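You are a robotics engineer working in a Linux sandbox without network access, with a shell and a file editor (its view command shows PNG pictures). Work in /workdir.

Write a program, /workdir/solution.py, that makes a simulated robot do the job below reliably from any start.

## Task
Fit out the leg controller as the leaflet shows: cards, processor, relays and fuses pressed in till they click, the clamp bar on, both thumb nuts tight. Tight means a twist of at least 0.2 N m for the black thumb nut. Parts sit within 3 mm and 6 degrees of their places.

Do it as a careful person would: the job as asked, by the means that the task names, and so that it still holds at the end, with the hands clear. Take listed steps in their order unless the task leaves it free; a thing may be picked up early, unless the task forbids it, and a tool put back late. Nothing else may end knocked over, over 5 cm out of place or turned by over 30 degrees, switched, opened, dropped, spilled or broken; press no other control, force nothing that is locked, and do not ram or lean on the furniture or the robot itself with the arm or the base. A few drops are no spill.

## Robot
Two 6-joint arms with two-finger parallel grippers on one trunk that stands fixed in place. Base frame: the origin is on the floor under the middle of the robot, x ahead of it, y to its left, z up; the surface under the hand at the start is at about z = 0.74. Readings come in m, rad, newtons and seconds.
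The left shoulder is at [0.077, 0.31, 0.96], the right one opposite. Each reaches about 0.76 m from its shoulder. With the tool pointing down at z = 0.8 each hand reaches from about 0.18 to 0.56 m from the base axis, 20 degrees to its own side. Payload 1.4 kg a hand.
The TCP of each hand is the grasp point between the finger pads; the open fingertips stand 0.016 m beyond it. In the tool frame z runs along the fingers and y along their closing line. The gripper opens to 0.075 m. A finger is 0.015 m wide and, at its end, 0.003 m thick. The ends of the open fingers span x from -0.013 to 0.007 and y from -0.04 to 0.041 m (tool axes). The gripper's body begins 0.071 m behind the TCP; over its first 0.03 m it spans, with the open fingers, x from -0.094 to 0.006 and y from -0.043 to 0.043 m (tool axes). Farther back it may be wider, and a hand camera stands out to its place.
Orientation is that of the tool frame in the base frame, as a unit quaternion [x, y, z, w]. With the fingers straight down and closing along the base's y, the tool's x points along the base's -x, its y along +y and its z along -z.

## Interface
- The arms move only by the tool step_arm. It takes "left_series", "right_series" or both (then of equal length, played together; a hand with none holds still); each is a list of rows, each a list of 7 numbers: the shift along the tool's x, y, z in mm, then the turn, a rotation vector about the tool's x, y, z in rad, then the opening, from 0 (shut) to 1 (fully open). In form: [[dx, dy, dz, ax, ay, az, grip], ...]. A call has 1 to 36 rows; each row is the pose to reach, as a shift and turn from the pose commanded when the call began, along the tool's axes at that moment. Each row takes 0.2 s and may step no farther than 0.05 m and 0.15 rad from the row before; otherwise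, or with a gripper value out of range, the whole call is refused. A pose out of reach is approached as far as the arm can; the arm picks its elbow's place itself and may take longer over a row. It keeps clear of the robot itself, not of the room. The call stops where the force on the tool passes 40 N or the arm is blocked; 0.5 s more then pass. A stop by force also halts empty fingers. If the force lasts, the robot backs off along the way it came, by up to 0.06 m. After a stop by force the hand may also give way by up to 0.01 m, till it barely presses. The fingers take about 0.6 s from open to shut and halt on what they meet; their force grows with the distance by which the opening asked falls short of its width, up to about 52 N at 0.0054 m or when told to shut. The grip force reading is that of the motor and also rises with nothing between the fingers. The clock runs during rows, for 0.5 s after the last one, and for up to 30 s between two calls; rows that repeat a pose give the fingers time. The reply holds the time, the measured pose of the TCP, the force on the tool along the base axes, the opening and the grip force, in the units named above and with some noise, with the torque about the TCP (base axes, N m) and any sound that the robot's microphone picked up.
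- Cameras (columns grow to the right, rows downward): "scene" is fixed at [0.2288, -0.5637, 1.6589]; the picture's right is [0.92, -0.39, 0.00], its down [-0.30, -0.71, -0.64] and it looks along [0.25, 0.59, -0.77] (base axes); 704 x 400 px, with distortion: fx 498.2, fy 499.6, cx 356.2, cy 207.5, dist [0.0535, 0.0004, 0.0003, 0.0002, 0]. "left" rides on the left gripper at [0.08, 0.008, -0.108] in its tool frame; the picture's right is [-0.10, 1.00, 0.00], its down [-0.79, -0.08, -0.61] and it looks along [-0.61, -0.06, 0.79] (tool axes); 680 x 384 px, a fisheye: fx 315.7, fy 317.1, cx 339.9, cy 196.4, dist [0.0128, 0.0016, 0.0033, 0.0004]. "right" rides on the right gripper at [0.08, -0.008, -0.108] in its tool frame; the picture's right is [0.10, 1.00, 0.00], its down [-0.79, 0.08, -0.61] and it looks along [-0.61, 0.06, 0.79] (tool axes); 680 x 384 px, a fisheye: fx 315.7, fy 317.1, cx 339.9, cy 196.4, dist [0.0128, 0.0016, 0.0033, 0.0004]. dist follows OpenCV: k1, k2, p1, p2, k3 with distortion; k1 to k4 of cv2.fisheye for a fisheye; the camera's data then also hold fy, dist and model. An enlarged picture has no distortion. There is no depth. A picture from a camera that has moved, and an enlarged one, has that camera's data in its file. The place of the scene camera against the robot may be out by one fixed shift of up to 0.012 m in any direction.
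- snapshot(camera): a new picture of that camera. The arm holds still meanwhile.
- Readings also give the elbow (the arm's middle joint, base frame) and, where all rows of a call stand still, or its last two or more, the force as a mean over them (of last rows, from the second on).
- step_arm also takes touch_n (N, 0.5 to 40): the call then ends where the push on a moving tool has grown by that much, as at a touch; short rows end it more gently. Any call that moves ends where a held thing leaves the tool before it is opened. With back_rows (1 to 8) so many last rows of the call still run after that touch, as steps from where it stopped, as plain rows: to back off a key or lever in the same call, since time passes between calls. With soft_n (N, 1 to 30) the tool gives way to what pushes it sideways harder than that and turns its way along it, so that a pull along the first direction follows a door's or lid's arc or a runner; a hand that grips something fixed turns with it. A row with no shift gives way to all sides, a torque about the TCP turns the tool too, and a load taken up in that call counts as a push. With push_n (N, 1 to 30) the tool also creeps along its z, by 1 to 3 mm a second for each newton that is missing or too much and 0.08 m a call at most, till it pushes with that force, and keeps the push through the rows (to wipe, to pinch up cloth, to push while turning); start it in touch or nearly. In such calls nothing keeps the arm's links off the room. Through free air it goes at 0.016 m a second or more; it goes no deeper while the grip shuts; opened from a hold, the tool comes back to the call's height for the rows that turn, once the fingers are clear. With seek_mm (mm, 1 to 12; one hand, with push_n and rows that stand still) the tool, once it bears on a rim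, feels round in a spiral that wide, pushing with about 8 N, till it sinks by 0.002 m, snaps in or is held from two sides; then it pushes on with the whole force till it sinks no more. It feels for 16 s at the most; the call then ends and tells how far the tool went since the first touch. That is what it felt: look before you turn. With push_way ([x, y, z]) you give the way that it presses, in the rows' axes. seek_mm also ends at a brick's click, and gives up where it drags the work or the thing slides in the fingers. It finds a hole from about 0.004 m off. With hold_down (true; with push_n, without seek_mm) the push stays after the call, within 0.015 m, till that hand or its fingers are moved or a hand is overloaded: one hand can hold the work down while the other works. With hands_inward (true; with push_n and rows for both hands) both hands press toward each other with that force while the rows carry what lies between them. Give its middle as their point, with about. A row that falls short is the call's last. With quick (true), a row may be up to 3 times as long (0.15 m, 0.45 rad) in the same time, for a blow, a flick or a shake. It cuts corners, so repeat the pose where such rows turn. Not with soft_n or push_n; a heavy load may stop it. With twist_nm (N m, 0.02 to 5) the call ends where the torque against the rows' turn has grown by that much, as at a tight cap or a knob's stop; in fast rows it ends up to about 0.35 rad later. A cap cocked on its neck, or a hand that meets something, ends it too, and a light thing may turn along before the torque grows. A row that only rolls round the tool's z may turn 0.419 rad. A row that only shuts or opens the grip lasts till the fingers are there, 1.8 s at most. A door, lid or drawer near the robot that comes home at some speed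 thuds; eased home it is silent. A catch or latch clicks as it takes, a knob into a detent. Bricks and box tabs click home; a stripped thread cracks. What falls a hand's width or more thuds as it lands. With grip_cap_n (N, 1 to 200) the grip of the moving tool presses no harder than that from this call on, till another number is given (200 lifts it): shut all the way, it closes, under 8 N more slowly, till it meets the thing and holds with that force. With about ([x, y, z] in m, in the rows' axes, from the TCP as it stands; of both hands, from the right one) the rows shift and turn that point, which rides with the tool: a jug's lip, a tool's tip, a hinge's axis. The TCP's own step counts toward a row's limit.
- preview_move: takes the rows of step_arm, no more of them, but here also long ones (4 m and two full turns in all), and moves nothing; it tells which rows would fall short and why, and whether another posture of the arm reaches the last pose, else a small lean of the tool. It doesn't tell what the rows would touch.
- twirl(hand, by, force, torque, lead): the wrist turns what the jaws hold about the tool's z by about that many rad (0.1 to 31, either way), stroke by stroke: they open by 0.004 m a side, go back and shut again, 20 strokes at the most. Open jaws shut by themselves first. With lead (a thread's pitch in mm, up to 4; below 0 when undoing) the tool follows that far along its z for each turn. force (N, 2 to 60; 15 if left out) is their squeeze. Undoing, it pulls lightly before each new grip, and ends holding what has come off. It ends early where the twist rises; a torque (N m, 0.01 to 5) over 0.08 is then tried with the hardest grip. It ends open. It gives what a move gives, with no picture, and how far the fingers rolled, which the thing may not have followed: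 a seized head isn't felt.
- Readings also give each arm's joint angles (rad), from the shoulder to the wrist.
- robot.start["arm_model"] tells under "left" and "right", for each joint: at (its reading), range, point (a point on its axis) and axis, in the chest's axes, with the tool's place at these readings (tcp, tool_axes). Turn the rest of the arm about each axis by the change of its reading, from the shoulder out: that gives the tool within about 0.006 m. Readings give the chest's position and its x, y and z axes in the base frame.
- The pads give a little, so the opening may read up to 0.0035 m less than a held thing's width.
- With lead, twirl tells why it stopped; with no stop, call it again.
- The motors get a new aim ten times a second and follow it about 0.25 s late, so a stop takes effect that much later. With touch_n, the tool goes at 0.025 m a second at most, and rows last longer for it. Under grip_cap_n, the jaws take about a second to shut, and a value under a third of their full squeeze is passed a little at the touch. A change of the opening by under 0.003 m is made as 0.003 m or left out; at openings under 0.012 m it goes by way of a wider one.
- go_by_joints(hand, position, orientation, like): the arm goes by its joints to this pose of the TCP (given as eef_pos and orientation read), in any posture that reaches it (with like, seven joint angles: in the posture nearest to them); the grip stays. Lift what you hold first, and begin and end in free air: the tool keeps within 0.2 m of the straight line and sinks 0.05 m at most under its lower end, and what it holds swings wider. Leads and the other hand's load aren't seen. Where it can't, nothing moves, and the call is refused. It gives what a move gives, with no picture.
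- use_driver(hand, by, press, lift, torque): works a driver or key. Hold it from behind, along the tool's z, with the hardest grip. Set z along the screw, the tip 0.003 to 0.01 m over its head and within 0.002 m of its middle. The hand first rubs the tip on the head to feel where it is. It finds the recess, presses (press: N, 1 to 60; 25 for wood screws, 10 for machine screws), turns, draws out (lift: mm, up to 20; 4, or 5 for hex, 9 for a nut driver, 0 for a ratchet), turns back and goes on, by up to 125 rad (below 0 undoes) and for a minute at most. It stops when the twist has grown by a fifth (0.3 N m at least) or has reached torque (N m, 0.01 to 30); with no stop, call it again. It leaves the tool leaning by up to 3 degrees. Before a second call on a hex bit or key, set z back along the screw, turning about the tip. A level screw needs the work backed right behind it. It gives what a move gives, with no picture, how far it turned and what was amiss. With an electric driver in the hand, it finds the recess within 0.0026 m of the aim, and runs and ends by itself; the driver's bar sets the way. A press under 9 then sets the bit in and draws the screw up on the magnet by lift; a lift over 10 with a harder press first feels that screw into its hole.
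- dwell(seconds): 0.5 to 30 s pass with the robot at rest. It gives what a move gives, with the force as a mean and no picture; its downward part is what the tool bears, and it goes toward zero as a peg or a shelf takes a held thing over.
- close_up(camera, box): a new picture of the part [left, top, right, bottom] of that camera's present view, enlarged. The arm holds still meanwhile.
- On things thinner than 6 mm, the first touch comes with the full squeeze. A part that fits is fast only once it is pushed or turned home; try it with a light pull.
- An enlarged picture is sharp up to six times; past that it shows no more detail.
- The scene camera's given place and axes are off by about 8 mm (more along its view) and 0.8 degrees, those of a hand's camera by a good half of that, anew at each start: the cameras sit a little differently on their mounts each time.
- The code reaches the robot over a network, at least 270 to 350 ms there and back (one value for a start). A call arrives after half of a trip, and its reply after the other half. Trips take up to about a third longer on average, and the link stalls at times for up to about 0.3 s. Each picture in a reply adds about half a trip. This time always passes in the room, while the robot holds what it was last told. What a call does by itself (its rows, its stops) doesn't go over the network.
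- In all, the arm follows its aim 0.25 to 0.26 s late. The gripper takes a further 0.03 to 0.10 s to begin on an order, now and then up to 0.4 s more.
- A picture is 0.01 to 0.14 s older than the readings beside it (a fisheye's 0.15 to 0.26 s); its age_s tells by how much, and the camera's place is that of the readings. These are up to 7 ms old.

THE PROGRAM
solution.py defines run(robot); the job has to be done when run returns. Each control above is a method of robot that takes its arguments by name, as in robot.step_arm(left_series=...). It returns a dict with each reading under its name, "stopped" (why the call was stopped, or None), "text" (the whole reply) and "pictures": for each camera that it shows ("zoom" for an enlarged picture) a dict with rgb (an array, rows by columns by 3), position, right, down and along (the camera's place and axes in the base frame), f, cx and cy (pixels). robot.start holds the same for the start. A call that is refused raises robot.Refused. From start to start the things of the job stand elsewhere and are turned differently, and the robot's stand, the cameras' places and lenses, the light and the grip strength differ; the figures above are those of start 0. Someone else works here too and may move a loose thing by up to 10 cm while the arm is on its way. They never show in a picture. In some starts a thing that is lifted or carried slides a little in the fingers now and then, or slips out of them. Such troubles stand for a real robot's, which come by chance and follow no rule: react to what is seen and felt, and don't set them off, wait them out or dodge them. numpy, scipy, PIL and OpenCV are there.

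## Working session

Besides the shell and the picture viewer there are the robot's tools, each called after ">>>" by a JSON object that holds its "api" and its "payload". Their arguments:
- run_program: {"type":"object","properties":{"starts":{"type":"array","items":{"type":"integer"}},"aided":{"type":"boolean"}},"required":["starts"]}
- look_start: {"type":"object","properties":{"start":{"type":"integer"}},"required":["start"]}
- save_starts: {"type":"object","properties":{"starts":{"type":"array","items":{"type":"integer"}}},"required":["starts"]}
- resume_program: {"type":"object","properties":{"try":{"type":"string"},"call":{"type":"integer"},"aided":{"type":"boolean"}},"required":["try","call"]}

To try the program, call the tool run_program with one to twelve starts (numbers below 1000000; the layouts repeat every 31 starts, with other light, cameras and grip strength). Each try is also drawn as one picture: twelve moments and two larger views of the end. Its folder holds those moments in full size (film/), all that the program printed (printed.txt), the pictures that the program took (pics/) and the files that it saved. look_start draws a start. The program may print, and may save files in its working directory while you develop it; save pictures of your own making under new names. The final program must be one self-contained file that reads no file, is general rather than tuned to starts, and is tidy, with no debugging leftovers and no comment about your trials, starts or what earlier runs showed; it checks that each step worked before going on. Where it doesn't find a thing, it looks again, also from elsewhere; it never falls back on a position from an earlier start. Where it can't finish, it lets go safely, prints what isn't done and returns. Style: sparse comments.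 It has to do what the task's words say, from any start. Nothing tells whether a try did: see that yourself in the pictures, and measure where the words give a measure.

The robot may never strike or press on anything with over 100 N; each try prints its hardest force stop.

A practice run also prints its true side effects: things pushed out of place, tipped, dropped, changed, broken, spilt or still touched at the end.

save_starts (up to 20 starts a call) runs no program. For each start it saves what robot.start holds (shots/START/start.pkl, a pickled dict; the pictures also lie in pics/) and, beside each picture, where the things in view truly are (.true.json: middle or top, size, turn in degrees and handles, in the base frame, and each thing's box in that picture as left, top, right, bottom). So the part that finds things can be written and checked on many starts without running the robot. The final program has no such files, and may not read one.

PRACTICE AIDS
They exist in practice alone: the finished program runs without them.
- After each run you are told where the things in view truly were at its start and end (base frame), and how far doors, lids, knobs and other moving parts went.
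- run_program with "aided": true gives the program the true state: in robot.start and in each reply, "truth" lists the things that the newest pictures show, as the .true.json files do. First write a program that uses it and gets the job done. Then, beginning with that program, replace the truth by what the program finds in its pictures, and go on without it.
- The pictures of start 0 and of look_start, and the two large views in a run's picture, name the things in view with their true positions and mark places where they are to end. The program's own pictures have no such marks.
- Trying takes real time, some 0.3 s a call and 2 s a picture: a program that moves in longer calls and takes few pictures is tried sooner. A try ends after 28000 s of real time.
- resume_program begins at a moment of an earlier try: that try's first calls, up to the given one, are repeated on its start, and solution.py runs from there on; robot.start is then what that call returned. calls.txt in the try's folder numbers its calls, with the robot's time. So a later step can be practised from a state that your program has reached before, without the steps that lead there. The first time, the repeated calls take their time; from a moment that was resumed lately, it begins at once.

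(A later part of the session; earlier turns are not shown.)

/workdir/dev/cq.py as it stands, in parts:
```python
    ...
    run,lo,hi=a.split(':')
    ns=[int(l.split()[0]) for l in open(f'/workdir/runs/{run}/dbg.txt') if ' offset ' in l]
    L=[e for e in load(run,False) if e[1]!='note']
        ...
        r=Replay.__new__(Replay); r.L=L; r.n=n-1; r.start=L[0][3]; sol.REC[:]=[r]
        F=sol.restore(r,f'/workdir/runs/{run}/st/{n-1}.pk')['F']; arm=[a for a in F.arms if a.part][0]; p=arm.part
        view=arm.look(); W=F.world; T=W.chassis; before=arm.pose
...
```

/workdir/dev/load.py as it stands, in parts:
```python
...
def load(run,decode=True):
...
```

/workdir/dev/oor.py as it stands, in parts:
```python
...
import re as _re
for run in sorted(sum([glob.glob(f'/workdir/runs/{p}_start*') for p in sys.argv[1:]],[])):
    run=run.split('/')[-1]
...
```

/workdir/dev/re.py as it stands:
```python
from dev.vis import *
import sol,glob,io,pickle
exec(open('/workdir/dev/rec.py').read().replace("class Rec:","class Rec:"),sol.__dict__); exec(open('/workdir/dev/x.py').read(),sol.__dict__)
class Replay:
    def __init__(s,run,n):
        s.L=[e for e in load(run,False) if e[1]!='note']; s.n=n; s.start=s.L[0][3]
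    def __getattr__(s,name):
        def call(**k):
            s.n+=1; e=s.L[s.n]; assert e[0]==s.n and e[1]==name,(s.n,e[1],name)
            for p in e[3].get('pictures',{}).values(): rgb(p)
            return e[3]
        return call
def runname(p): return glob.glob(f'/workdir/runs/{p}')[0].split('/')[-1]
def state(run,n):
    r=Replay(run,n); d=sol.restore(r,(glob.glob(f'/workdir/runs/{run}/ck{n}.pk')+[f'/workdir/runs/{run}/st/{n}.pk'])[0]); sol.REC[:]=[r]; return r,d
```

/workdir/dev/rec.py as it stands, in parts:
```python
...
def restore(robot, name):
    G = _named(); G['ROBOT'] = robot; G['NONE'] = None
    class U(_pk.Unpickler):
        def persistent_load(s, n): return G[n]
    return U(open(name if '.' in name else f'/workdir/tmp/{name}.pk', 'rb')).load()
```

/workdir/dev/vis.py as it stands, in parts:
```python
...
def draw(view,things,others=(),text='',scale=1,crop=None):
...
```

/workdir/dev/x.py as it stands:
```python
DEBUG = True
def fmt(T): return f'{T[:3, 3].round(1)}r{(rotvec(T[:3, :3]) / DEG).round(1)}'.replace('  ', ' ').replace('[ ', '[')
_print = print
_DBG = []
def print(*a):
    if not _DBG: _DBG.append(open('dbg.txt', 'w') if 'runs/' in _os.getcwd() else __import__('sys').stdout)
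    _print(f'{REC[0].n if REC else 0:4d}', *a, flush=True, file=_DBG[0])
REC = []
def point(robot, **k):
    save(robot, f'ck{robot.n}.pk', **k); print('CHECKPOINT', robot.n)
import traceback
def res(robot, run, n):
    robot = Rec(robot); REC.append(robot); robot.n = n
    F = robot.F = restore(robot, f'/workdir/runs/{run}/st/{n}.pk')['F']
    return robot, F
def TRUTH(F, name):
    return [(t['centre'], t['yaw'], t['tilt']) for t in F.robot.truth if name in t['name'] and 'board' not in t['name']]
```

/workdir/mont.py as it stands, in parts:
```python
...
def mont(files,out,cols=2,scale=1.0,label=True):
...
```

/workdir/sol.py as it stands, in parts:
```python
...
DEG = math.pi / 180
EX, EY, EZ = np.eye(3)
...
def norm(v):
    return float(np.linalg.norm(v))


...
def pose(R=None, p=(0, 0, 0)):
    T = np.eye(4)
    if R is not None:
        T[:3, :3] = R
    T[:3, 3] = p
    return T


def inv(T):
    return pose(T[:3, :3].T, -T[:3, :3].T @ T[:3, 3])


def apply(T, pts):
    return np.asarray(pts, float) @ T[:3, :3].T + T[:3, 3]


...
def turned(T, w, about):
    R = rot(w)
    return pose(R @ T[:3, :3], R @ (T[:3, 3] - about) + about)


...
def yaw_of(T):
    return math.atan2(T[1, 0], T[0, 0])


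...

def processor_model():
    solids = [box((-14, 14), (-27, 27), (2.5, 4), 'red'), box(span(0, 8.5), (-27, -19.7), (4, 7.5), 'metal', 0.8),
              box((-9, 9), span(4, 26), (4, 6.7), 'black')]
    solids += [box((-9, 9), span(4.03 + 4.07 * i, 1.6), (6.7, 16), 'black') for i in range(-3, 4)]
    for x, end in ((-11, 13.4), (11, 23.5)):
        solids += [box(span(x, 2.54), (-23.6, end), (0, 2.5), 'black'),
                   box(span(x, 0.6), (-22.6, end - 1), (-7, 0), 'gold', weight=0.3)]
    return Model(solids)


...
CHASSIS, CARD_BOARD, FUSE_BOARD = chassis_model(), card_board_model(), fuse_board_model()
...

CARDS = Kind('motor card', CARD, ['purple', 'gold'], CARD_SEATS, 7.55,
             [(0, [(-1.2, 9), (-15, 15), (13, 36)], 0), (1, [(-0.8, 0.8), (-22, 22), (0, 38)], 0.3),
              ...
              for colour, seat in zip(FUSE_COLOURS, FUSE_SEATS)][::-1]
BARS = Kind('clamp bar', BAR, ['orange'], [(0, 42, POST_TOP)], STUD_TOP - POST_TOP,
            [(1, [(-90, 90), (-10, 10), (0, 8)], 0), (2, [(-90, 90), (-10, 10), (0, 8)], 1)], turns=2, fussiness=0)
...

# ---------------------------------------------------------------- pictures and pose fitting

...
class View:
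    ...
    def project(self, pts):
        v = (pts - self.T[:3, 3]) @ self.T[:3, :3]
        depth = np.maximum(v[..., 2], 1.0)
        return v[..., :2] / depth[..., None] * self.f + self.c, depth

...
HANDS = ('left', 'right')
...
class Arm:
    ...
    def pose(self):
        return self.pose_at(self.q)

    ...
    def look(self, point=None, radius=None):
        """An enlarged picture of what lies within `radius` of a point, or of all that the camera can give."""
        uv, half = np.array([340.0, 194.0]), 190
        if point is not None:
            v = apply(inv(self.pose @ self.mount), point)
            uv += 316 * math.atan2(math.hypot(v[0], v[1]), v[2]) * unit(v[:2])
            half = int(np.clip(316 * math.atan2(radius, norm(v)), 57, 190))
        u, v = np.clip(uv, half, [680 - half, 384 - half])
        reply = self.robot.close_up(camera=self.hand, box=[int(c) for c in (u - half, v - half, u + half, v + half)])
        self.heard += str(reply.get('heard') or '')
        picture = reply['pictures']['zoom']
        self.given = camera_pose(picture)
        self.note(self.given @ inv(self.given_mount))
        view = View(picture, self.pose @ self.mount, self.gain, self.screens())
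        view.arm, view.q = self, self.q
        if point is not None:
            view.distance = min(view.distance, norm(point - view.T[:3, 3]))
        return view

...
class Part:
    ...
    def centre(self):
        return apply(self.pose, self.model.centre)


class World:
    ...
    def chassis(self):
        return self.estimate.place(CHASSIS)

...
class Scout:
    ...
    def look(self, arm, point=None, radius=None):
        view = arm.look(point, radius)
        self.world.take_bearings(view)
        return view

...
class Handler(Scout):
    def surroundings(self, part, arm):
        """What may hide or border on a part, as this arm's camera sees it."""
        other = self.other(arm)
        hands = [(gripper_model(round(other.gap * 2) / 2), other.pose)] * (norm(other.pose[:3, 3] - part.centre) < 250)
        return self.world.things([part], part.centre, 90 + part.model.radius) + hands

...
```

View /workdir/tmp/a.png

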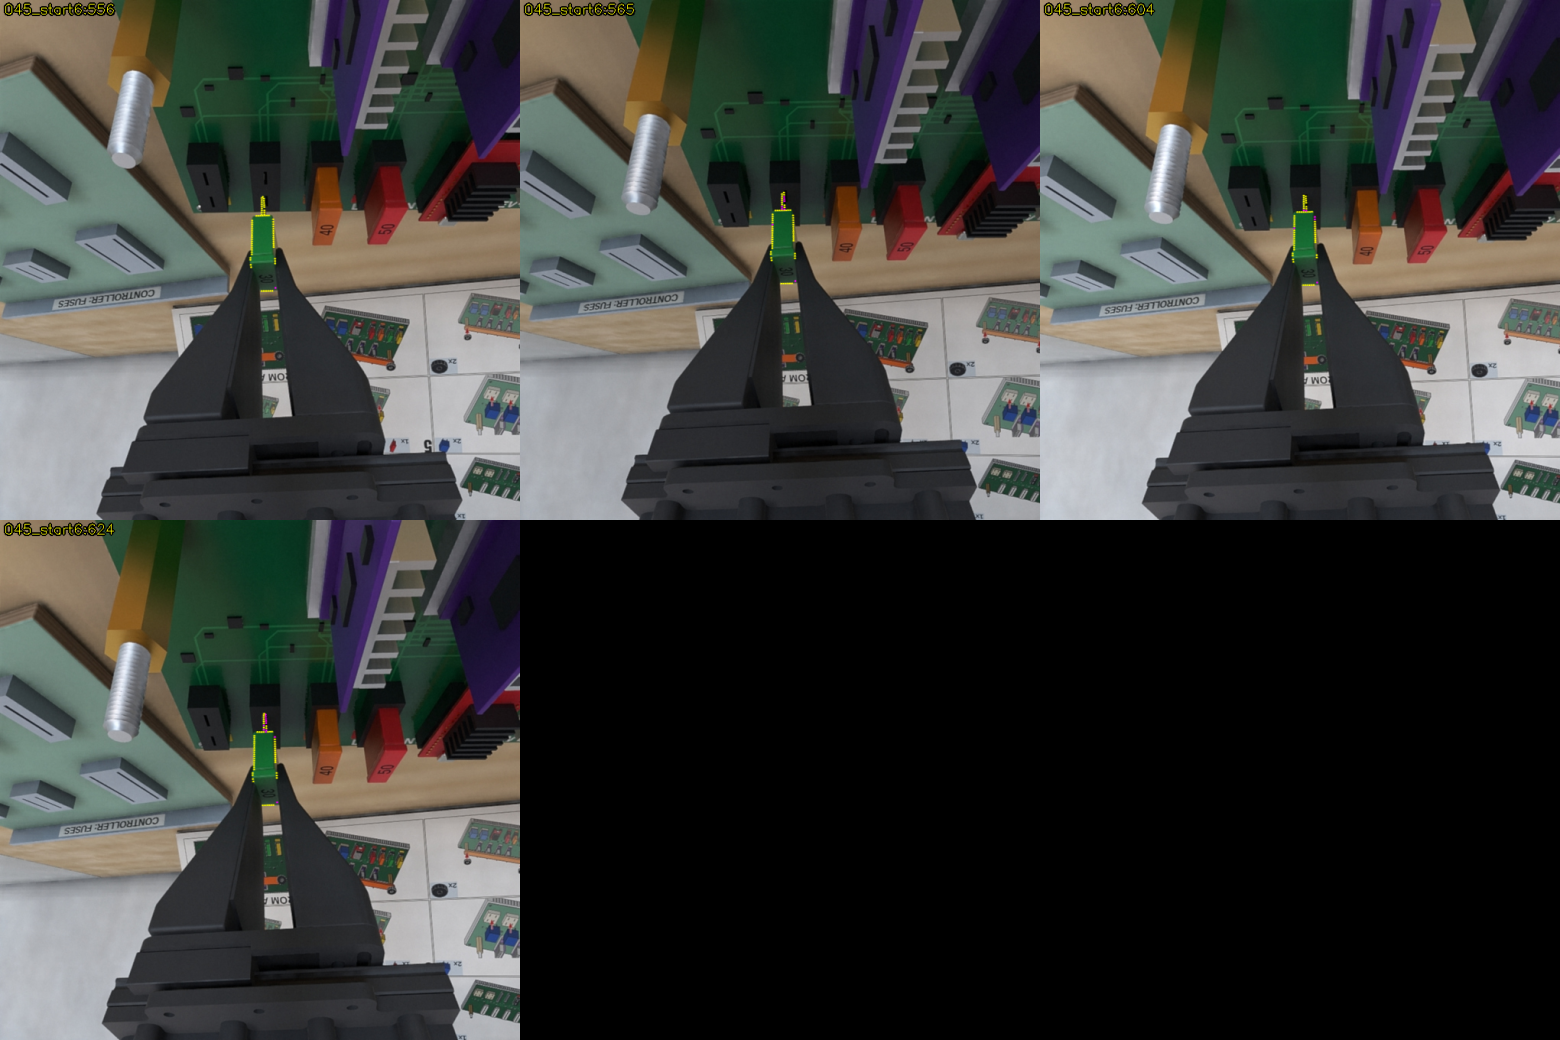

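```bash
cd /workdir && export OMP_NUM_THREADS=1 OPENBLAS_NUM_THREADS=1; cat dev/vis.py | head -60; cat > dev/zz.py <<'E'
# python3 -m dev.zz RUN:call ... : zoomed plain and drawn picture of the held part
from dev.re import *
ims=[]
for a in sys.argv[1:]:
    run,n=a.split(':'); n=int(n); run=runname(run+'*') if '_' not in run else run
    r,d=state(run,n-1); F=d['F']; k=r.L[n][2]; arm=F.arms[HANDS.index(k['camera'])]
    view=F.look(arm)
    held=[a.part for a in F.arms if a.part]
    part=held[0] if held else min(F.world.parts,key=lambda p:norm(p.centre-arm.pose[:3,3]))
    others=F.surroundings(part,arm)
    uv=view.project(part.centre[None])
    uv=np.array(uv[0] if isinstance(uv,tuple) else uv).reshape(-1)[:2]
    pic=rgb(r.L[n][3]['pictures']['zoom'])
    H=pic.shape[0]; s=H//7
    for im in (pic[...,::-1].copy(),draw(view,[(part.model,part.pose),(CHASSIS,F.world.chassis)],others,'')):
        f=im.shape[0]/H
        u,v=(uv*f).astype(int); ss=int(s*f)
        ims.append(cv2.resize(im[max(v-ss,0):v+ss,max(u-ss,0):u+ss],(600,600),interpolation=cv2.INTER_CUBIC))
    print(a,H,fmt(inv(part.held)), fmt(part.pose), round(sol.yaw_of(part.pose)/DEG,1), round(sol.yaw_of(F.world.chassis)/DEG,1), F.world.chassis[:3,3].round(1), part.centre.round(1))
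mont(ims,'/workdir/tmp/a.png',2)
E
python3 -m dev.zz 045_start6:556 045_start6:604
```

```text
from dev.load import *
from sol import *
import sol
def campose(p): return pose(np.column_stack([p['right'],p['down'],p['along']]),np.array(p['position'])*1000)
def ortho(T):
    u,s,v=np.linalg.svd(T[:3,:3]); return pose(u@v,T[:3,3])
def mkview(p,**k):
    rgb(p); return View(p,ortho(campose(p)),**k)
def rpose(r, h):
    return pose(Rotation.from_quat(r[h + '_orientation']).as_matrix(), np.array(r[h + '_eef_pos']) * 1000)
def draw(view,things,others=(),text='',scale=1,crop=None):
    im=np.clip(view.levels[0],0,255).astype(np.uint8)[...,::-1].copy()
    if scale!=1: im=cv2.resize(im,None,fx=scale,fy=scale,interpolation=cv2.INTER_CUBIC)
    for i,(m,T) in enumerate(things):
        o=Outline(view,m,T,list(others)+[t for j,t in enumerate(things) if j!=i],2500)
        if len(o.pts)<1: continue
        o.search(T,0,3); r,s,uv,_=o.match(T,1.2)
        for p,q in zip((uv+.5)*scale-.5,s):
            cv2.circle(im,(int(round(p[0]*16)),int(round(p[1]*16))),10,(0,255,255) if q>.3 else (255,0,255),-1,cv2.LINE_AA,4)
    if crop is not None:
        x0,y0,x1,y1=[int(c*scale) for c in crop]; im=im[max(y0,0):y1,max(x0,0):x1].copy()
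    cv2.putText(im,str(text),(5,18),0,0.6,(0,0,0),4);cv2.putText(im,str(text),(5,18),0,0.6,(0,255,255),1)
    return im
def calibrate(build,P,items,free=None,iters=6,error0=4,prior=None,verbose=True,count=1200,reg=3):
    """items: list of [view,T,others,(args)]; adjusts P and each T"""
    names=[k for k in P if free is None or k in free]; P0=dict(P)
    args=[tuple(i[3]) if len(i)>3 else () for i in items]
    for it in range(iters):
        M={}
        for a in set(args):
            m=build(P,*a); dV=[];dS=[]
            for k in names:
                Q=dict(P);Q[k]+=.01; m2=build(Q,*a); dV.append((m2.verts-m.verts)/.01); dS.append((m2.soft-m.soft)/.01)
            M[a]=m,np.array(dV),np.array(dS)
        n=len(names); N=n+6*len(items)
        reach=max(3,int(error0*0.7**it))
        os=[]
        for it_,a in zip(items,args):
            o=Outline(it_[0],M[a][0],it_[1],it_[2],count); os.append(o)
            if len(o.pts): o.search(it_[1],0,reach)
        x=np.zeros(N)
        for sg in (.6*reach,.4*reach,.25*reach,max(.7,.15*reach)):
            H=np.zeros((N,N));g=np.zeros(N);tot=[]
            for i,(it_,o) in enumerate(zip(items,os)):
                v,T=it_[:2]; m,dV,dS=M[args[i]]
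                if not len(o.pts): continue
                uv,z=o.place(T); push=o.gradient(uv,z); e=m.edges[o.edge]
                dP=dV[:,e[:,0]]*o.t[None,:,None]+dV[:,e[:,1]]*(1-o.t[None,:,None])
                J=np.c_[(dP*(push@T[:3,:3])[None]).sum(2).T+dS[:,m.owner[o.edge]].T*(v.f/z)[:,None],np.cross(apply(T,o.pts)-apply(T,m.centre),push),push]
                idx=np.r_[np.arange(n),n+6*i+np.arange(6)]
                r=o.found-(uv*o.normal).sum(1)[:,None]; rr=r-(J@x[idx])[:,None]
                s=o.score*np.exp(-.5*(rr/sg)**2); b=s.argmax(1); a=np.arange(len(b)); w=s[a,b]*np.maximum(o.weight,.35)
                H[np.ix_(idx,idx)]+=J.T@(J*w[:,None]); g[idx]+=J.T@(w*r[a,b]); tot.append((w.mean(),np.sqrt((w*rr[a,b]**2).sum()/(w.sum()+1e-9))))
            H[np.arange(n),np.arange(n)]+=reg; g[:n]+=reg*np.array([P0[k]-P[k] for k in names])*.1
            H[np.arange(n,N),np.arange(n,N)]+=np.tile([300,300,300,.1,.1,.1],len(items))
            if prior: prior(H,g,n,names)
            x=np.linalg.solve(H,g)
        for k,d in zip(names,x): P[k]+=d
        for i,it_ in enumerate(items):
            d=x[n+6*i:n+6*i+6]; it_[1]=shifted(turned(it_[1],d[:3],apply(it_[1],M[args[i]][0].centre)),d[3:])Traceback (most recent call last):
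  File "<frozen runpy>", line 203, in _run_module_as_main
  File "<frozen runpy>", line 88, in _run_code
  File "/workdir/dev/zz.py", line 19, in <module>
    print(a,H,fmt(inv(part.held)), fmt(part.pose), round(sol.yaw_of(part.pose)/DEG,1), round(sol.yaw_of(F.world.chassis)/DEG,1), F.world.chassis[:3,3].round(1), part.centre.round(1))
              ^^^
NameError: name 'fmt' is not defined. Did you mean: 'Fit'?
```

View /workdir/tmp/a.png

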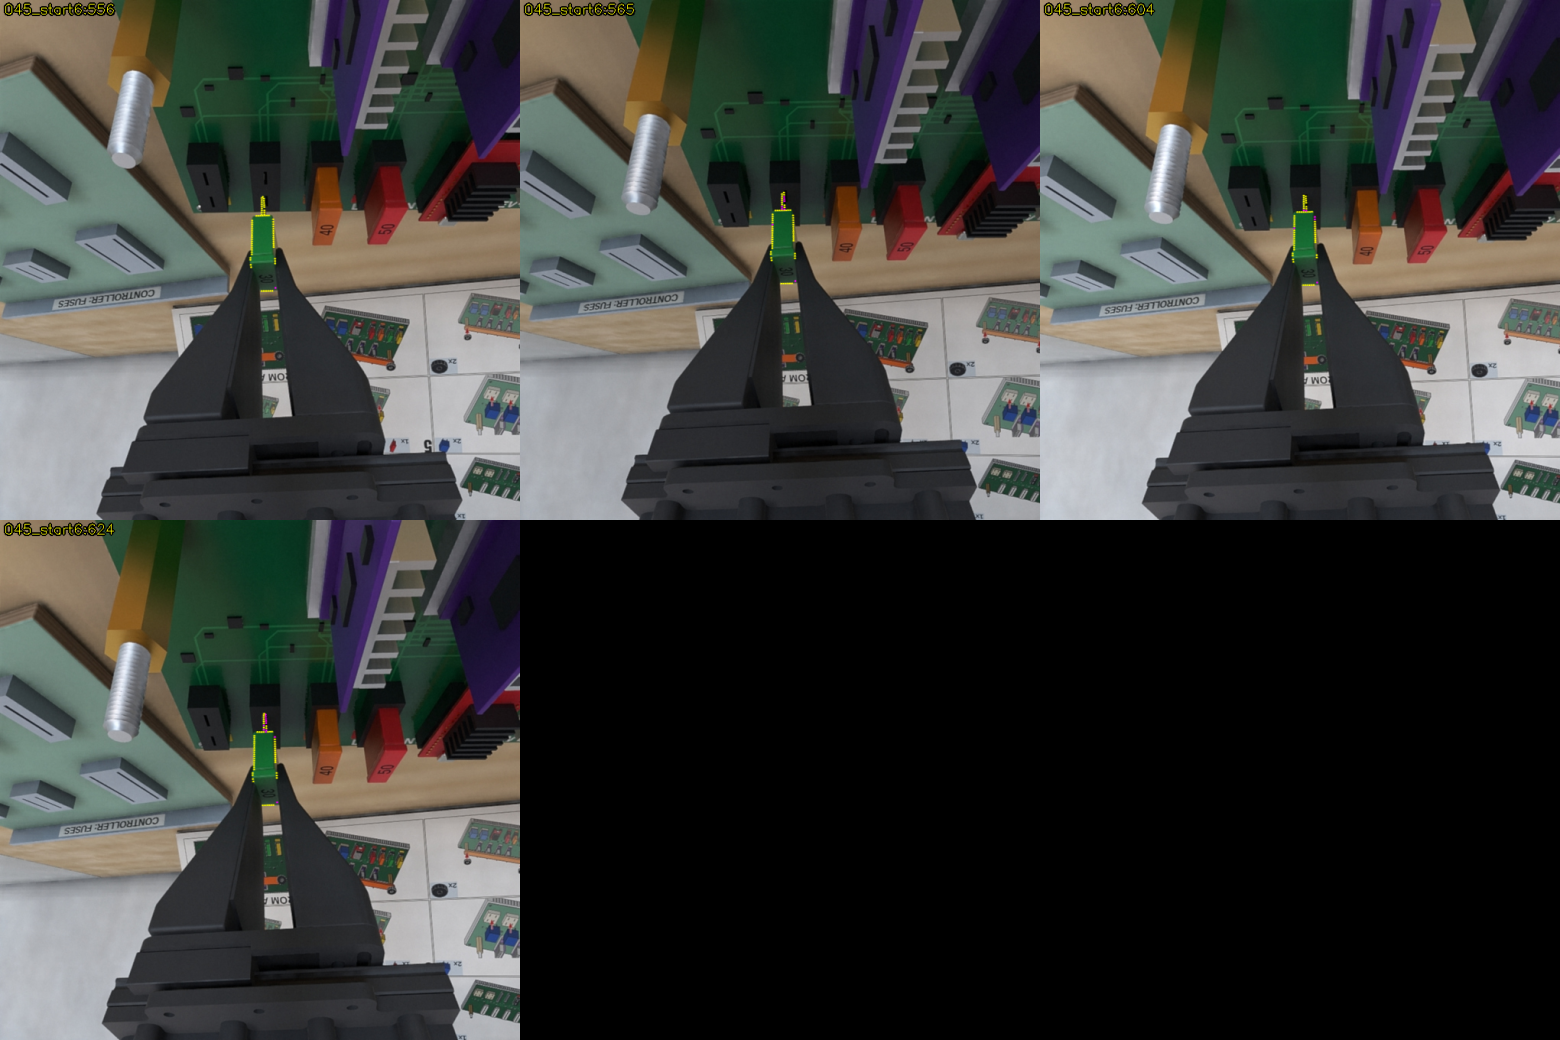

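```bash
cd /workdir && export OMP_NUM_THREADS=1 OPENBLAS_NUM_THREADS=1; echo "fmt=sol.fmt" >> dev/re.py; python3 -m dev.zz 045_start6:556 045_start6:604; W=170 dev/lg 045_start6 531 560 | grep -E "hold|sight" ; grep -E "^ 5[3-6][0-9] .*(hold|sight)" runs/045_start6/dbg.txt
```

```text
045_start6:556 680 [0.9 5.3 26.1]r[105.7 115.7 -30.3] [481.2 -29.7 797.4]r[-0.4 -0.2 75.2] 75.2 75.1 [462.3  55.3 740. ] [481.1 -29.6 802.6]
045_start6:604 680 [0.9 6.2 26.6]r[105.7 115.7 -30.3] [478.8 -27.8 785.9]r[-0.2 -0.1 75. ] 75.0 75.1 [461.9  55.9 740. ] [478.8 -27.8 791.1]
 531     hold 0.41 0.63 141 [-0.1 -0.3 1.1]r[-0.8 10.  0.2] 28.2
 533     hold 0.35 0.52 134 [-3.2 0.2 1.3]r[0.3 -10.3  0.3] 28.2
 535     hold 0.61 0.61 141  28.2
 537     sight 0.7 77 0.73 277 [ 0.4 -0.4 -0.9] 1.1
 541     sight 0.5 76 0.6 248 [-1.1  0.4  1.5] 0.6
 550     hold 0.55 0.59 94 [-0.4 -1.1 -0.3]r[-0.2 -2. -4.6] 8.4
 552     hold 0.69 0.64 81  8.4
 556     hold 0.65 0.62 75  8.4
```

View /workdir/tmp/a.png

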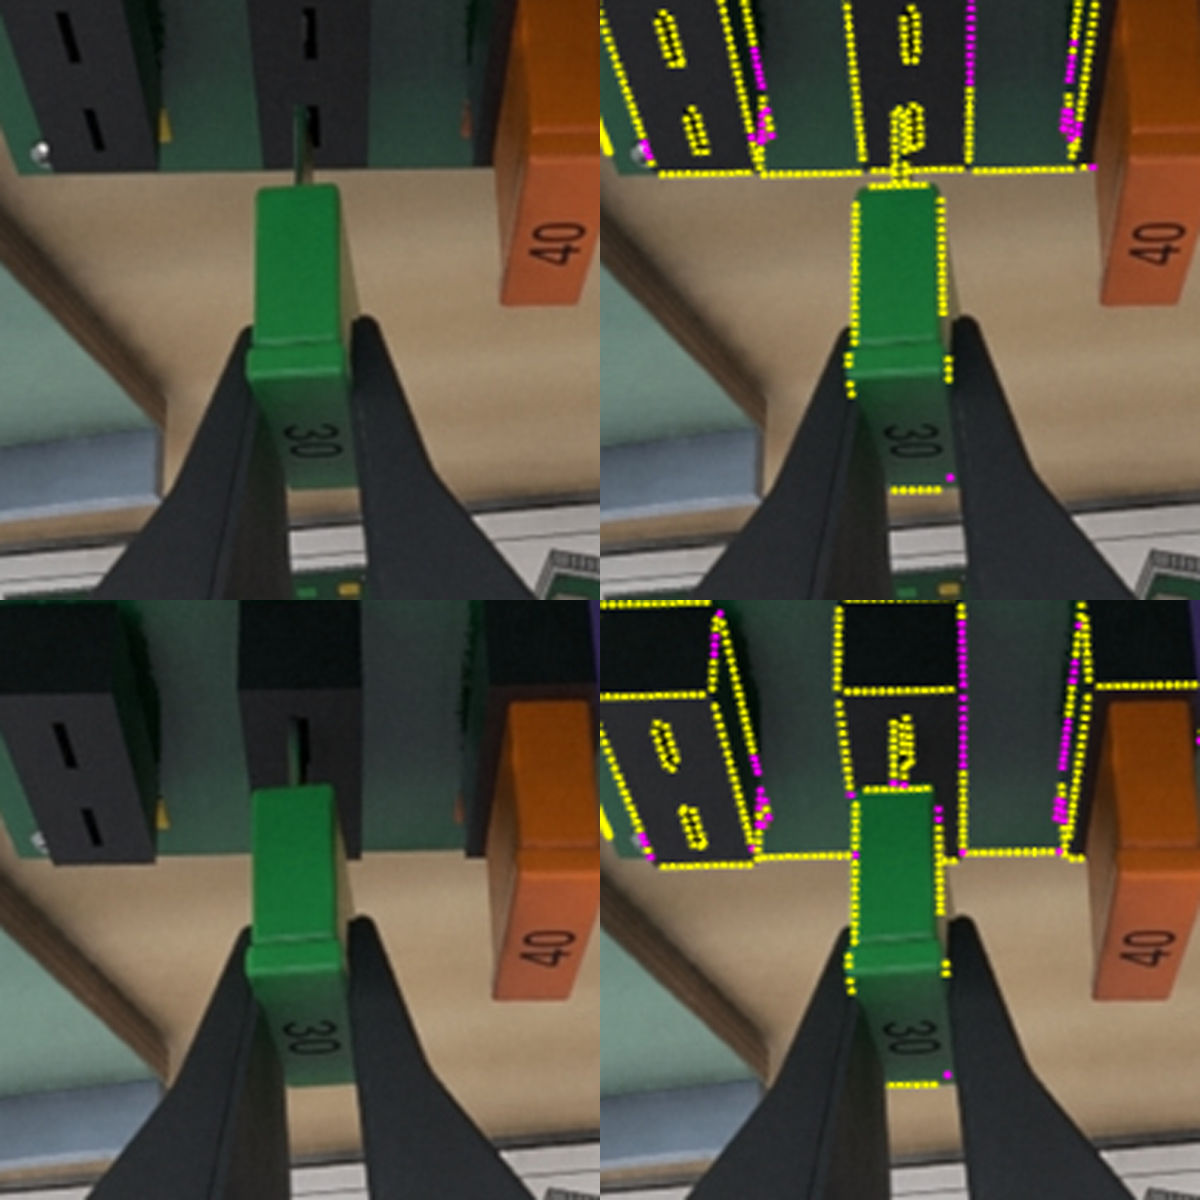

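```bash
cd /workdir && export OMP_NUM_THREADS=1 OPENBLAS_NUM_THREADS=1; cat > dev/sq.py <<'E'
# held part: tracked vs squared-to-pads yaw error against the truth, over the seat
from dev.re import *
import re as _re
NAME={'motor card':'motor card','processor':'processor','relay':'relay','clamp bar':'clamp bar'}
rows=[]
for run in sorted(sum([glob.glob(f'/workdir/runs/{p}_start*') for p in sys.argv[1:]],[])):
    run=run.split('/')[-1]
    L=[e for e in load(run,False) if e[1]!='note']
    ns=[int(l.split()[0]) for l in open(f'/workdir/runs/{run}/dbg.txt') if ' landed ' in l]
    last=None
    for n0 in ns:
        n=max(i for i in range(n0) if L[i][1]=='close_up')
        n2=min(i for i in range(n0,len(L)) if L[i][1]=='close_up')
        class R: start=L[0][3]
        try: F=sol.restore(R(),f'/workdir/runs/{run}/st/{n2-1}.pk')['F']; F1=sol.restore(R(),f'/workdir/runs/{run}/st/{n-1}.pk')['F']
        except Exception as e: print(run,n,e); continue
        arms=[a for a in F.arms if a.part]
        if not arms: continue
        arm=arms[0]; part=arm.part
        if part.kind.round: continue
        arm1=F1.arms[F.arms.index(arm)]
        tool=arm1.pose; held=part.held
        k=np.abs(held[1,:3]).argmax(); nrm=held[:3,k]*np.sign(held[1,k])
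        sq=turned(held,np.cross(nrm,EY),apply(held,part.model.centre))
        tr=L[n][3]['truth']; ch=[t for t in tr if 'chassis' in t['name']]
        nm=part.kind.name.replace(' fuse',' blade fuse')
        c=[t for t in tr if nm in t['name'] and 'board' not in t['name'] and t['centre'][2]>0.792]
        if not ch or len(c)<1: continue
        t=max(c,key=lambda t:t['centre'][2])
        true=t['yaw']-ch[0]['yaw']
        e=[((yaw_of(tool@h)-yaw_of(F1.world.chassis))/DEG-true+90)%180-90 for h in (held,sq)]
        key=(run,part.kind.name,held.round(0).tobytes()[:0],round(e[0]-e[1]))
        skew=np.cross(nrm,EY)/DEG
        if last!=(part.kind.name,round(e[0]-e[1],1)): rows.append((part.kind.name,k,*e,norm(skew)))
        last=(part.kind.name,round(e[0]-e[1],1))
        if max(abs(e[0]),abs(e[1]))>2.2: print(run,n,part.kind.name,'axis',k,'tracked',round(e[0],1),'squared',round(e[1],1),'skew',skew.round(1),'tilt',t['tilt'])
for nm in ('card','proc','relay','fuse','bar'):
  for k in range(3):
    a=np.array([r[2:] for r in rows if nm in r[0] and r[1]==k])
    if len(a): print(nm,k,len(a),'rms tracked, squared, skew',np.sqrt((a**2).mean(0)).round(2))
E
time python3 -m dev.sq 043 045 2>&1 | tail -70
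```

```text
045_start10 608 green fuse axis 0 tracked -3.0 squared -0.1 skew [-1.3  0.  -2.6] tilt 1
045_start10 627 green fuse axis 0 tracked -3.8 squared -0.9 skew [-1.3  0.  -2.6] tilt 0
045_start10 644 green fuse axis 0 tracked -3.8 squared -0.9 skew [-1.3  0.  -2.6] tilt 0
045_start6 556 green fuse axis 0 tracked -4.8 squared -0.2 skew [-0.5  0.  -5. ] tilt 0
045_start6 576 green fuse axis 0 tracked -5.1 squared -0.5 skew [-0.5  0.  -5. ] tilt 1
045_start6 596 green fuse axis 0 tracked -4.9 squared -0.3 skew [-0.5  0.  -5. ] tilt 1
045_start6 615 green fuse axis 0 tracked -4.7 squared -0.1 skew [-0.5  0.  -5. ] tilt 1
045_start6 635 green fuse axis 0 tracked -5.1 squared -0.5 skew [-0.5  0.  -5. ] tilt 2
045_start6 661 green fuse axis 0 tracked -5.0 squared -0.4 skew [-0.5  0.  -5. ] tilt 2
045_start6 680 green fuse axis 0 tracked -4.1 squared 0.5 skew [-0.5  0.  -5. ] tilt 2
045_start6 700 green fuse axis 0 tracked -4.0 squared 0.6 skew [-0.5  0.  -5. ] tilt 3
045_start6 720 green fuse axis 0 tracked -3.9 squared 0.7 skew [-0.5  0.  -5. ] tilt 3
045_start6 739 green fuse axis 0 tracked -4.0 squared 0.6 skew [-0.5  0.  -5. ] tilt 3
045_start6 765 green fuse axis 0 tracked -4.0 squared 0.6 skew [-0.5  0.  -5. ] tilt 3
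045_start6 786 green fuse axis 0 tracked -4.0 squared 0.6 skew [-0.5  0.  -5. ] tilt 4
045_start6 804 green fuse axis 0 tracked -3.9 squared 0.6 skew [-0.5  0.  -5. ] tilt 4
045_start6 825 green fuse axis 0 tracked -4.2 squared 0.4 skew [-0.5  0.  -5. ] tilt 5
045_start6 845 green fuse axis 0 tracked -4.9 squared -0.3 skew [-0.5  0.  -5. ] tilt 4
045_start6 871 green fuse axis 0 tracked -4.0 squared 0.6 skew [-0.5  0.  -5. ] tilt 4
045_start6 889 green fuse axis 0 tracked -4.8 squared -0.2 skew [-0.5  0.  -5. ] tilt 4
045_start6 910 green fuse axis 0 tracked -3.9 squared 0.7 skew [-0.5  0.  -5. ] tilt 4
045_start6 930 green fuse axis 0 tracked -4.4 squared 0.2 skew [-0.5  0.  -5. ] tilt 4
045_start6 950 green fuse axis 0 tracked -4.7 squared -0.2 skew [-0.5  0.  -5. ] tilt 4
card 0 23 rms tracked, squared, skew [0.4  0.39 0.45]
card 1 27 rms tracked, squared, skew [0.5  0.57 0.66]
proc 0 3 rms tracked, squared, skew [0.47 0.52 0.38]
proc 1 6 rms tracked, squared, skew [0.37 0.41 0.25]
relay 0 18 rms tracked, squared, skew [0.39 0.38 0.71]
relay 1 8 rms tracked, squared, skew [0.16 0.46 0.53]
fuse 0 35 rms tracked, squared, skew [1.16 0.47 1.21]
fuse 1 15 rms tracked, squared, skew [0.38 0.59 0.53]
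bar 1 10 rms tracked, squared, skew [0.12 0.25 0.87]
real	0m3.838s
user	0m2.835s
sys	0m0.756s
```

```bash
cd /workdir && export OMP_NUM_THREADS=1 OPENBLAS_NUM_THREADS=1; grep -vE "anchored|way " runs/045_start3/dbg.txt | awk '$1>=289 && $1<=480' | cut -c1-130 | head -75; python3 -m dev.tr 045_start3 320 480 left "relay" | grep pic | cut -c1-140; python3 -m dev.zz 045_start3:$(awk '$1>=330 && /rests/{print $1; exit}' runs/045_start3/dbg.txt)
```

```text
 289 time processor 518 57
 294     inspect relay 0.72 0.46 [586.8 -206.2 762.1]r[26.9 -88.1 27.3] 1 [ 0.2 -0.8 -0.2]
 294   plan relay 4.8 ('right', '[18.8 0. 11.3]r[-0. -105.  -0.]', 28.0, '[577.1 -212.6 781.2]r[-48.9 157.  6.1]')
 296     sight 0.87 135 0.93 1046 [ 0.   0.1 -1.4] 0.2
 301     sight 0.87 128 0.92 1042 [ 0.1  0.2 -0.2] 0.1
 304     miss [-0.3  0.1 -0.8]
 305     shut 27.0 28.0
 308     hold 0.77 0.78 147 [-0.2 0.1 -0.6]r[-0.4 0.3 -0.4] 27.0
 308   bring right inf 3.7 ('[0. -3. 31.]r[127.3 -127.3  0. ]', '[330.4 -107.9 855.1]r[-48.7 -20.4 -73.2]')
 310     hold 0.82 0.82 144  27.0
 312     sight 0.86 94 0.86 881 [ 5.5 -1.   1.8] 1.2
 316     sight 0.81 90 0.86 885 [ 0.1 -0.1  0.5] 1.3
 319     miss [ 0.2 -0.   0.2]
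 320     shut 21.5 22.0
 325     hold 0.77 0.77 93  21.3
 325   bring left 0.3 0.3 False
 327     hold 0.68 0.67 85  21.0
 327     offset [0.  3.2 36.2]r[0.5 0.2 -0.1]
 330     hold 0.7 0.7 79  21.0
 330     offset [-1.8 1.9 22.3]r[0.3 0.3 -0. ]
 337     landed [-0.1 -0.4 8.9]r[-0.1 -0.  0.1] [0. 0.]
 340     offset [-1.3 1.2 8.9]r[0.1 0.5 0.1]
 344     offset [-1.1 1.3 8.8]r[-0.2 0.9 -0.8]
 344     rests -0.9 -0.9
 351     hold 0.67 0.69 78  21.0
 351     offset [-2.6 -0.1 21.9]r[0.2 0.4 0.2]
 357     landed [0.4 0.5 9.2]r[0.1 -0.3 -0.1] [ 0. -0.]
 360     offset [-0.5 2.  9.5]r[0.3 0. 0.1]
 364     offset [-0.4 2.2 9.5]r[-0.1 0.6 -0.9]
 364     rests -0.2 -0.2
 371     hold 0.66 0.68 76  21.0
 371     offset [-4.  0.9 23. ]r[0.4 0.2 0.4]
 378     landed [-1.  0.6 9.5]r[-0.1 0.1 -0.1] [-0.36  0.4 ]
 381     offset [-2.2 2.  9.6]r[0.1 0.3 -0. ]
 385     offset [-2.2 2.3 9.6]r[-0.2 0.4 -0.7]
 385     rests -0.1 -0.1
 391     hold 0.65 0.65 79  21.0
 391     offset [-1.7 -0.6 21.4]r[0.4 0.1 0.3]
 398     landed [-0. -0.3 9.6]r[-0.2 -0.1 0. ] [ 0.05 -0.68]
 401     offset [-1.2 1.8 9.7]r[0.1 0.4 -0.1]
 405     offset [-1.3 1.8 9.7]r[0.2 0.3 -0.7]
 405     rests -0.0 -0.0
 411     hold 0.66 0.69 78  21.0
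 411     offset [-1.8 2.9 21.1]r[-0. -0.2 0.1]
 419     landed [-0.3 1.4 9.5]r[-0. 0. -0.] [-0.03  1.4 ]
 422     offset [-1.7 2.8 9.7]r[0.2 0.3 -0.1]
 426     offset [-1.7 3.2 9.7]r[-0.  0.6 -0.7]
 426     rests -0.0 -0.0
 430 TROUBLE Trouble the relay does not find its slots 
 433     hold 0.67 0.68 89  21.0
 433   bring left 2.2 2.2 False
 435     hold 0.61 0.58 86  21.0
 435     offset [-2.1 -1.2 31.8]r[0. -0.5 0.3]
 439     hold 0.61 0.61 81  21.0
 439     offset [-1.9 2.3 22.3]r[0.4 0.6 -0.1]
 444     landed [-0.2 0.7 9.5]r[-0.  0.1 -0.1] [0. 0.]
 447     offset [-1.3 2.  9.7]r[0.3 0.2 -0.1]
 451     offset [-1.5 1.9 9.7]r[0.1 0.1 -0.8]
 451     rests 0.0 0.0
 458     hold 0.59 0.61 83  21.0
 458     offset [-1.4 0.6 21.1]r[0.2 0.1 0.2]
 464     landed [-0.3 -0.1 9.3]r[0.1 0. 0.1] [ 0. -0.]
 467     offset [-1.7 0.9 9.7]r[0.1 0.3 0.2]
 471     offset [-0. -0.1 1.8]r[-0.2 1.1 -0.1]
 472     press 13 [0.3 -1.8 -0.1]r[-0.4 0.5 0.2]
 473       ! None snap
 473     press 16 [0.6 -1.9 1.2]r[-1.  0.2 0.3]
 477 time relay 898 68
325 pic [('blue power relay', [0.469, -0.236, 0.762], -19.0, 90), ('blue power relay', [0.339, -0.105, 0.859], -67.0, 50)]
327 pic [('blue power relay', [0.469, -0.236, 0.762], -19.0, 90), ('blue power relay', [0.461, 0.162, 0.819], -172.0, 2)]
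330 pic [('blue power relay', [0.469, -0.236, 0.762], -19.0, 90), ('blue power relay', [0.463, 0.163, 0.805], -172.0, 2)]
340 pic [('blue power relay', [0.469, -0.236, 0.762], -19.0, 90), ('blue power relay', [0.462, 0.164, 0.791], -172.0, 1)]
344 pic [('blue power relay', [0.469, -0.236, 0.762], -19.0, 90), ('blue power relay', [0.462, 0.164, 0.791], -173.0, 1)]
351 pic [('blue power relay', [0.469, -0.236, 0.762], -19.0, 90), ('blue power relay', [0.464, 0.165, 0.804], -172.0, 1)]
360 pic [('blue power relay', [0.469, -0.236, 0.762], -19.0, 90), ('blue power relay', [0.462, 0.162, 0.791], -172.0, 1)]
364 pic [('blue power relay', [0.469, -0.236, 0.762], -19.0, 90), ('blue power relay', [0.462, 0.162, 0.791], -173.0, 1)]
371 pic [('blue power relay', [0.469, -0.236, 0.762], -19.0, 90), ('blue power relay', [0.465, 0.164, 0.804], -172.0, 1)]
381 pic [('blue power relay', [0.469, -0.236, 0.762], -19.0, 90), ('blue power relay', [0.463, 0.163, 0.791], -172.0, 0)]
385 pic [('blue power relay', [0.469, -0.236, 0.762], -19.0, 90), ('blue power relay', [0.463, 0.162, 0.791], -173.0, 0)]
391 pic [('blue power relay', [0.469, -0.236, 0.762], -19.0, 90), ('blue power relay', [0.462, 0.165, 0.803], -172.0, 1)]
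401 pic [('blue power relay', [0.469, -0.236, 0.762], -19.0, 90), ('blue power relay', [0.462, 0.163, 0.791], -172.0, 0)]
405 pic [('blue power relay', [0.469, -0.236, 0.762], -19.0, 90), ('blue power relay', [0.462, 0.163, 0.791], -173.0, 0)]
411 pic [('blue power relay', [0.469, -0.236, 0.762], -19.0, 90), ('blue power relay', [0.463, 0.161, 0.803], -172.0, 0)]
422 pic [('blue power relay', [0.469, -0.236, 0.762], -19.0, 90), ('blue power relay', [0.463, 0.162, 0.791], -172.0, 0)]
426 pic [('blue power relay', [0.469, -0.236, 0.762], -19.0, 90), ('blue power relay', [0.463, 0.161, 0.791], -173.0, 1)]
433 pic [('blue power relay', [0.469, -0.236, 0.762], -19.0, 90), ('blue power relay', [0.463, 0.161, 0.804], -172.0, 0)]
435 pic [('blue power relay', [0.469, -0.236, 0.762], -19.0, 90), ('blue power relay', [0.425, 0.16, 0.813], -172.0, 1)]
439 pic [('blue power relay', [0.469, -0.236, 0.762], -19.0, 90), ('blue power relay', [0.425, 0.157, 0.804], -172.0, 1)]
447 pic [('blue power relay', [0.469, -0.236, 0.762], -19.0, 90), ('blue power relay', [0.425, 0.157, 0.791], -172.0, 0)]
451 pic [('blue power relay', [0.469, -0.236, 0.762], -19.0, 90), ('blue power relay', [0.425, 0.157, 0.791], -173.0, 0)]
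458 pic [('blue power relay', [0.469, -0.236, 0.762], -19.0, 90), ('blue power relay', [0.425, 0.158, 0.803], -172.0, 0)]
467 pic [('blue power relay', [0.469, -0.236, 0.762], -19.0, 90), ('blue power relay', [0.425, 0.158, 0.791], -172.0, 0)]
471 pic [('blue power relay', [0.469, -0.236, 0.762], -19.0, 90), ('blue power relay', [0.423, 0.159, 0.783], -172.0, 1)]
480 pic [('blue power relay', [0.469, -0.236, 0.762], -19.0, 90), ('blue power relay', [0.423, 0.159, 0.781], -172.0, 1)]
045_start3:344 680 [-0. -2.6 29.5]r[-127.2 127.2  0.2] [461.5 163.6 783.4]r[ 1.3  0.4 -173. ] -173.0 -172.2 [526.8 135.5 740. ] [461.4 163.5 790.9]
```

```bash
cd /workdir && export OMP_NUM_THREADS=1 OPENBLAS_NUM_THREADS=1; cat dev/fl.py | head -30; cat > dev/cor.py <<'E'
import re,glob,sys,numpy as np
num=lambda s:np.array([float(x) for x in re.findall(r'-?\d+\.?\d*(?:e-?\d+)?',s)])
seqs=[]
for run in sorted(sum([glob.glob(f'/workdir/runs/{p}_start*') for p in sys.argv[1:]],[])):
    cur=[];state=0;kind=''
    for l in open(run+'/dbg.txt'):
        b=l[5:].strip()
        if b.startswith('plan'): kind=b.split()[1]+b.split()[2]
        if b.startswith(('bring','time')):
            if cur: seqs.append((run,kind,cur))
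            cur=[]
        if b.startswith('landed'):
            v=num(b); cur.append(dict(landed=v[:3],aside=v[6:8],offs=[],ok=False)); state=1
        elif b.startswith('offset') and state and cur:
            v=num(b)
            if v[2]<16: cur[-1]['offs'].append(v[:3])
            else: state=0
        elif b.startswith('rests') and cur: cur[-1]['fail']=True
A=[];n=[0]*8;f=[0]*8
for run,kind,s in seqs:
    if 'clamp' in kind or 'thumb' in kind: continue
    if 'start6' in run and 'green' in kind and '045' in run: continue
    for i,a in enumerate(s): n[i]+=1; f[i]+=a.get('fail',False)
    for a,b in zip(s,s[1:]):
        if a.get('fail') and a['offs'] and b['offs']:
            A.append(np.r_[a['offs'][0][:2]-a['landed'][:2],b['offs'][0][:2]-b['landed'][:2],a['offs'][0][:2]-a['aside'],b['offs'][0][:2]-b['aside'],b['offs'][0][2]>8 or (b['offs'][0][2]>6.7 and 'fuse' not in kind and 'relay' not in kind)])
            print(run[-11:],kind,A[-1].round(1))
A=np.array(A); print(n,f)
B=A[A[:,8]>0]
for X in (A,B):
  for o in (0,4):
    a=X[:,o:o+2].ravel();b=X[:,o+2:o+4].ravel(); print(len(X),'rms',a.std().round(2),b.std().round(2),'slope',(a@b/(a@a)).round(2))
E
python3 -m dev.cor 039 040 041 042 043 045
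```

```text
import glob,sys,collections
C=collections.Counter()
for d in sorted(glob.glob(f'/workdir/runs/{sys.argv[1]}_*')):
    L=[l for l in open(d+'/dbg.txt') if len(l.split())>1]
    kind=None
    for i,l in enumerate(L):
        w=l.split()
        if w[1]=='plan': kind=w[3] if w[3][0].isalpha() and w[3]!='inf' else w[2]
        if w[1]=='landed' and kind not in('bar','nut'):
            seq=[]
            for m in L[i+1:]:
                t=m.split()[1]
                if t in('landed','time','TROUBLE','inspect'): break
                if t in('offset','press') or (t=='!' and 'snap' in m): seq.append(t[0])
            s=''.join(seq); n=len(s)-len(s.lstrip('o')); ok=len(s)>n
            C[kind,'in@%d'%n if ok else 'fail']+=1
for k in sorted(C): print(k,C[k])
045_start10 greenfuse [-0.4  0.7  0.   0.3  1.   0.4  0.6 -0.3  1. ]
045_start10 greenfuse [ 0.   0.3 -1.6 -1.5  0.6 -0.3 -1.3 -1.7  1. ]
045_start14 motorcard [-1.9 -0.1 -2.   1.2 -1.7 -0.2 -1.3  1.   1. ]
045_start14 greenfuse [ 0.9 -0.6 -0.2  0.2  1.8  0.2 -0.3 -0.3  0. ]
/045_start3 relay4.8 [-1.2  1.6 -0.9  1.5 -1.3  1.2 -0.5  2.   1. ]
/045_start3 relay4.8 [-0.9  1.5 -1.2  1.4 -0.5  2.  -1.8  1.6  1. ]
/045_start3 relay4.8 [-1.2  1.4 -1.2  2.1 -1.8  1.6 -1.2  2.5  1. ]
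/045_start3 relay4.8 [-1.2  2.1 -1.4  1.4 -1.2  2.5 -1.7  1.4  1. ]
/045_start3 relay4.8 [-1.1  1.3 -1.4  1.  -1.3  2.  -1.7  0.9  1. ]
/045_start7 relay3.6 [-1.8  0.4 -1.8  0.4 -1.9 -0.5 -1.9  1.8  1. ]
/045_start7 relay3.6 [-1.8  0.4 -1.7  0.5 -1.9  1.8  0.   0.7  0. ]
/045_start9 motorcard [-1.5 -0.1  0.2 -0.7 -4.5  0.9  0.6  0.1  0. ]
/045_start9 yellowfuse [ 0.1  1.1  0.1 -0.6 -0.2  2.6 -0.  -0.2  0. ]
[157, 32, 20, 1, 1, 0, 0, 0] [8, 3, 1, 1, 1, 0, 0, 0]
13 rms 1.16 1.17 slope 0.78
13 rms 1.68 1.27 slope 0.35
9 rms 1.22 1.34 slope 0.94
9 rms 1.4 1.51 slope 0.79
```

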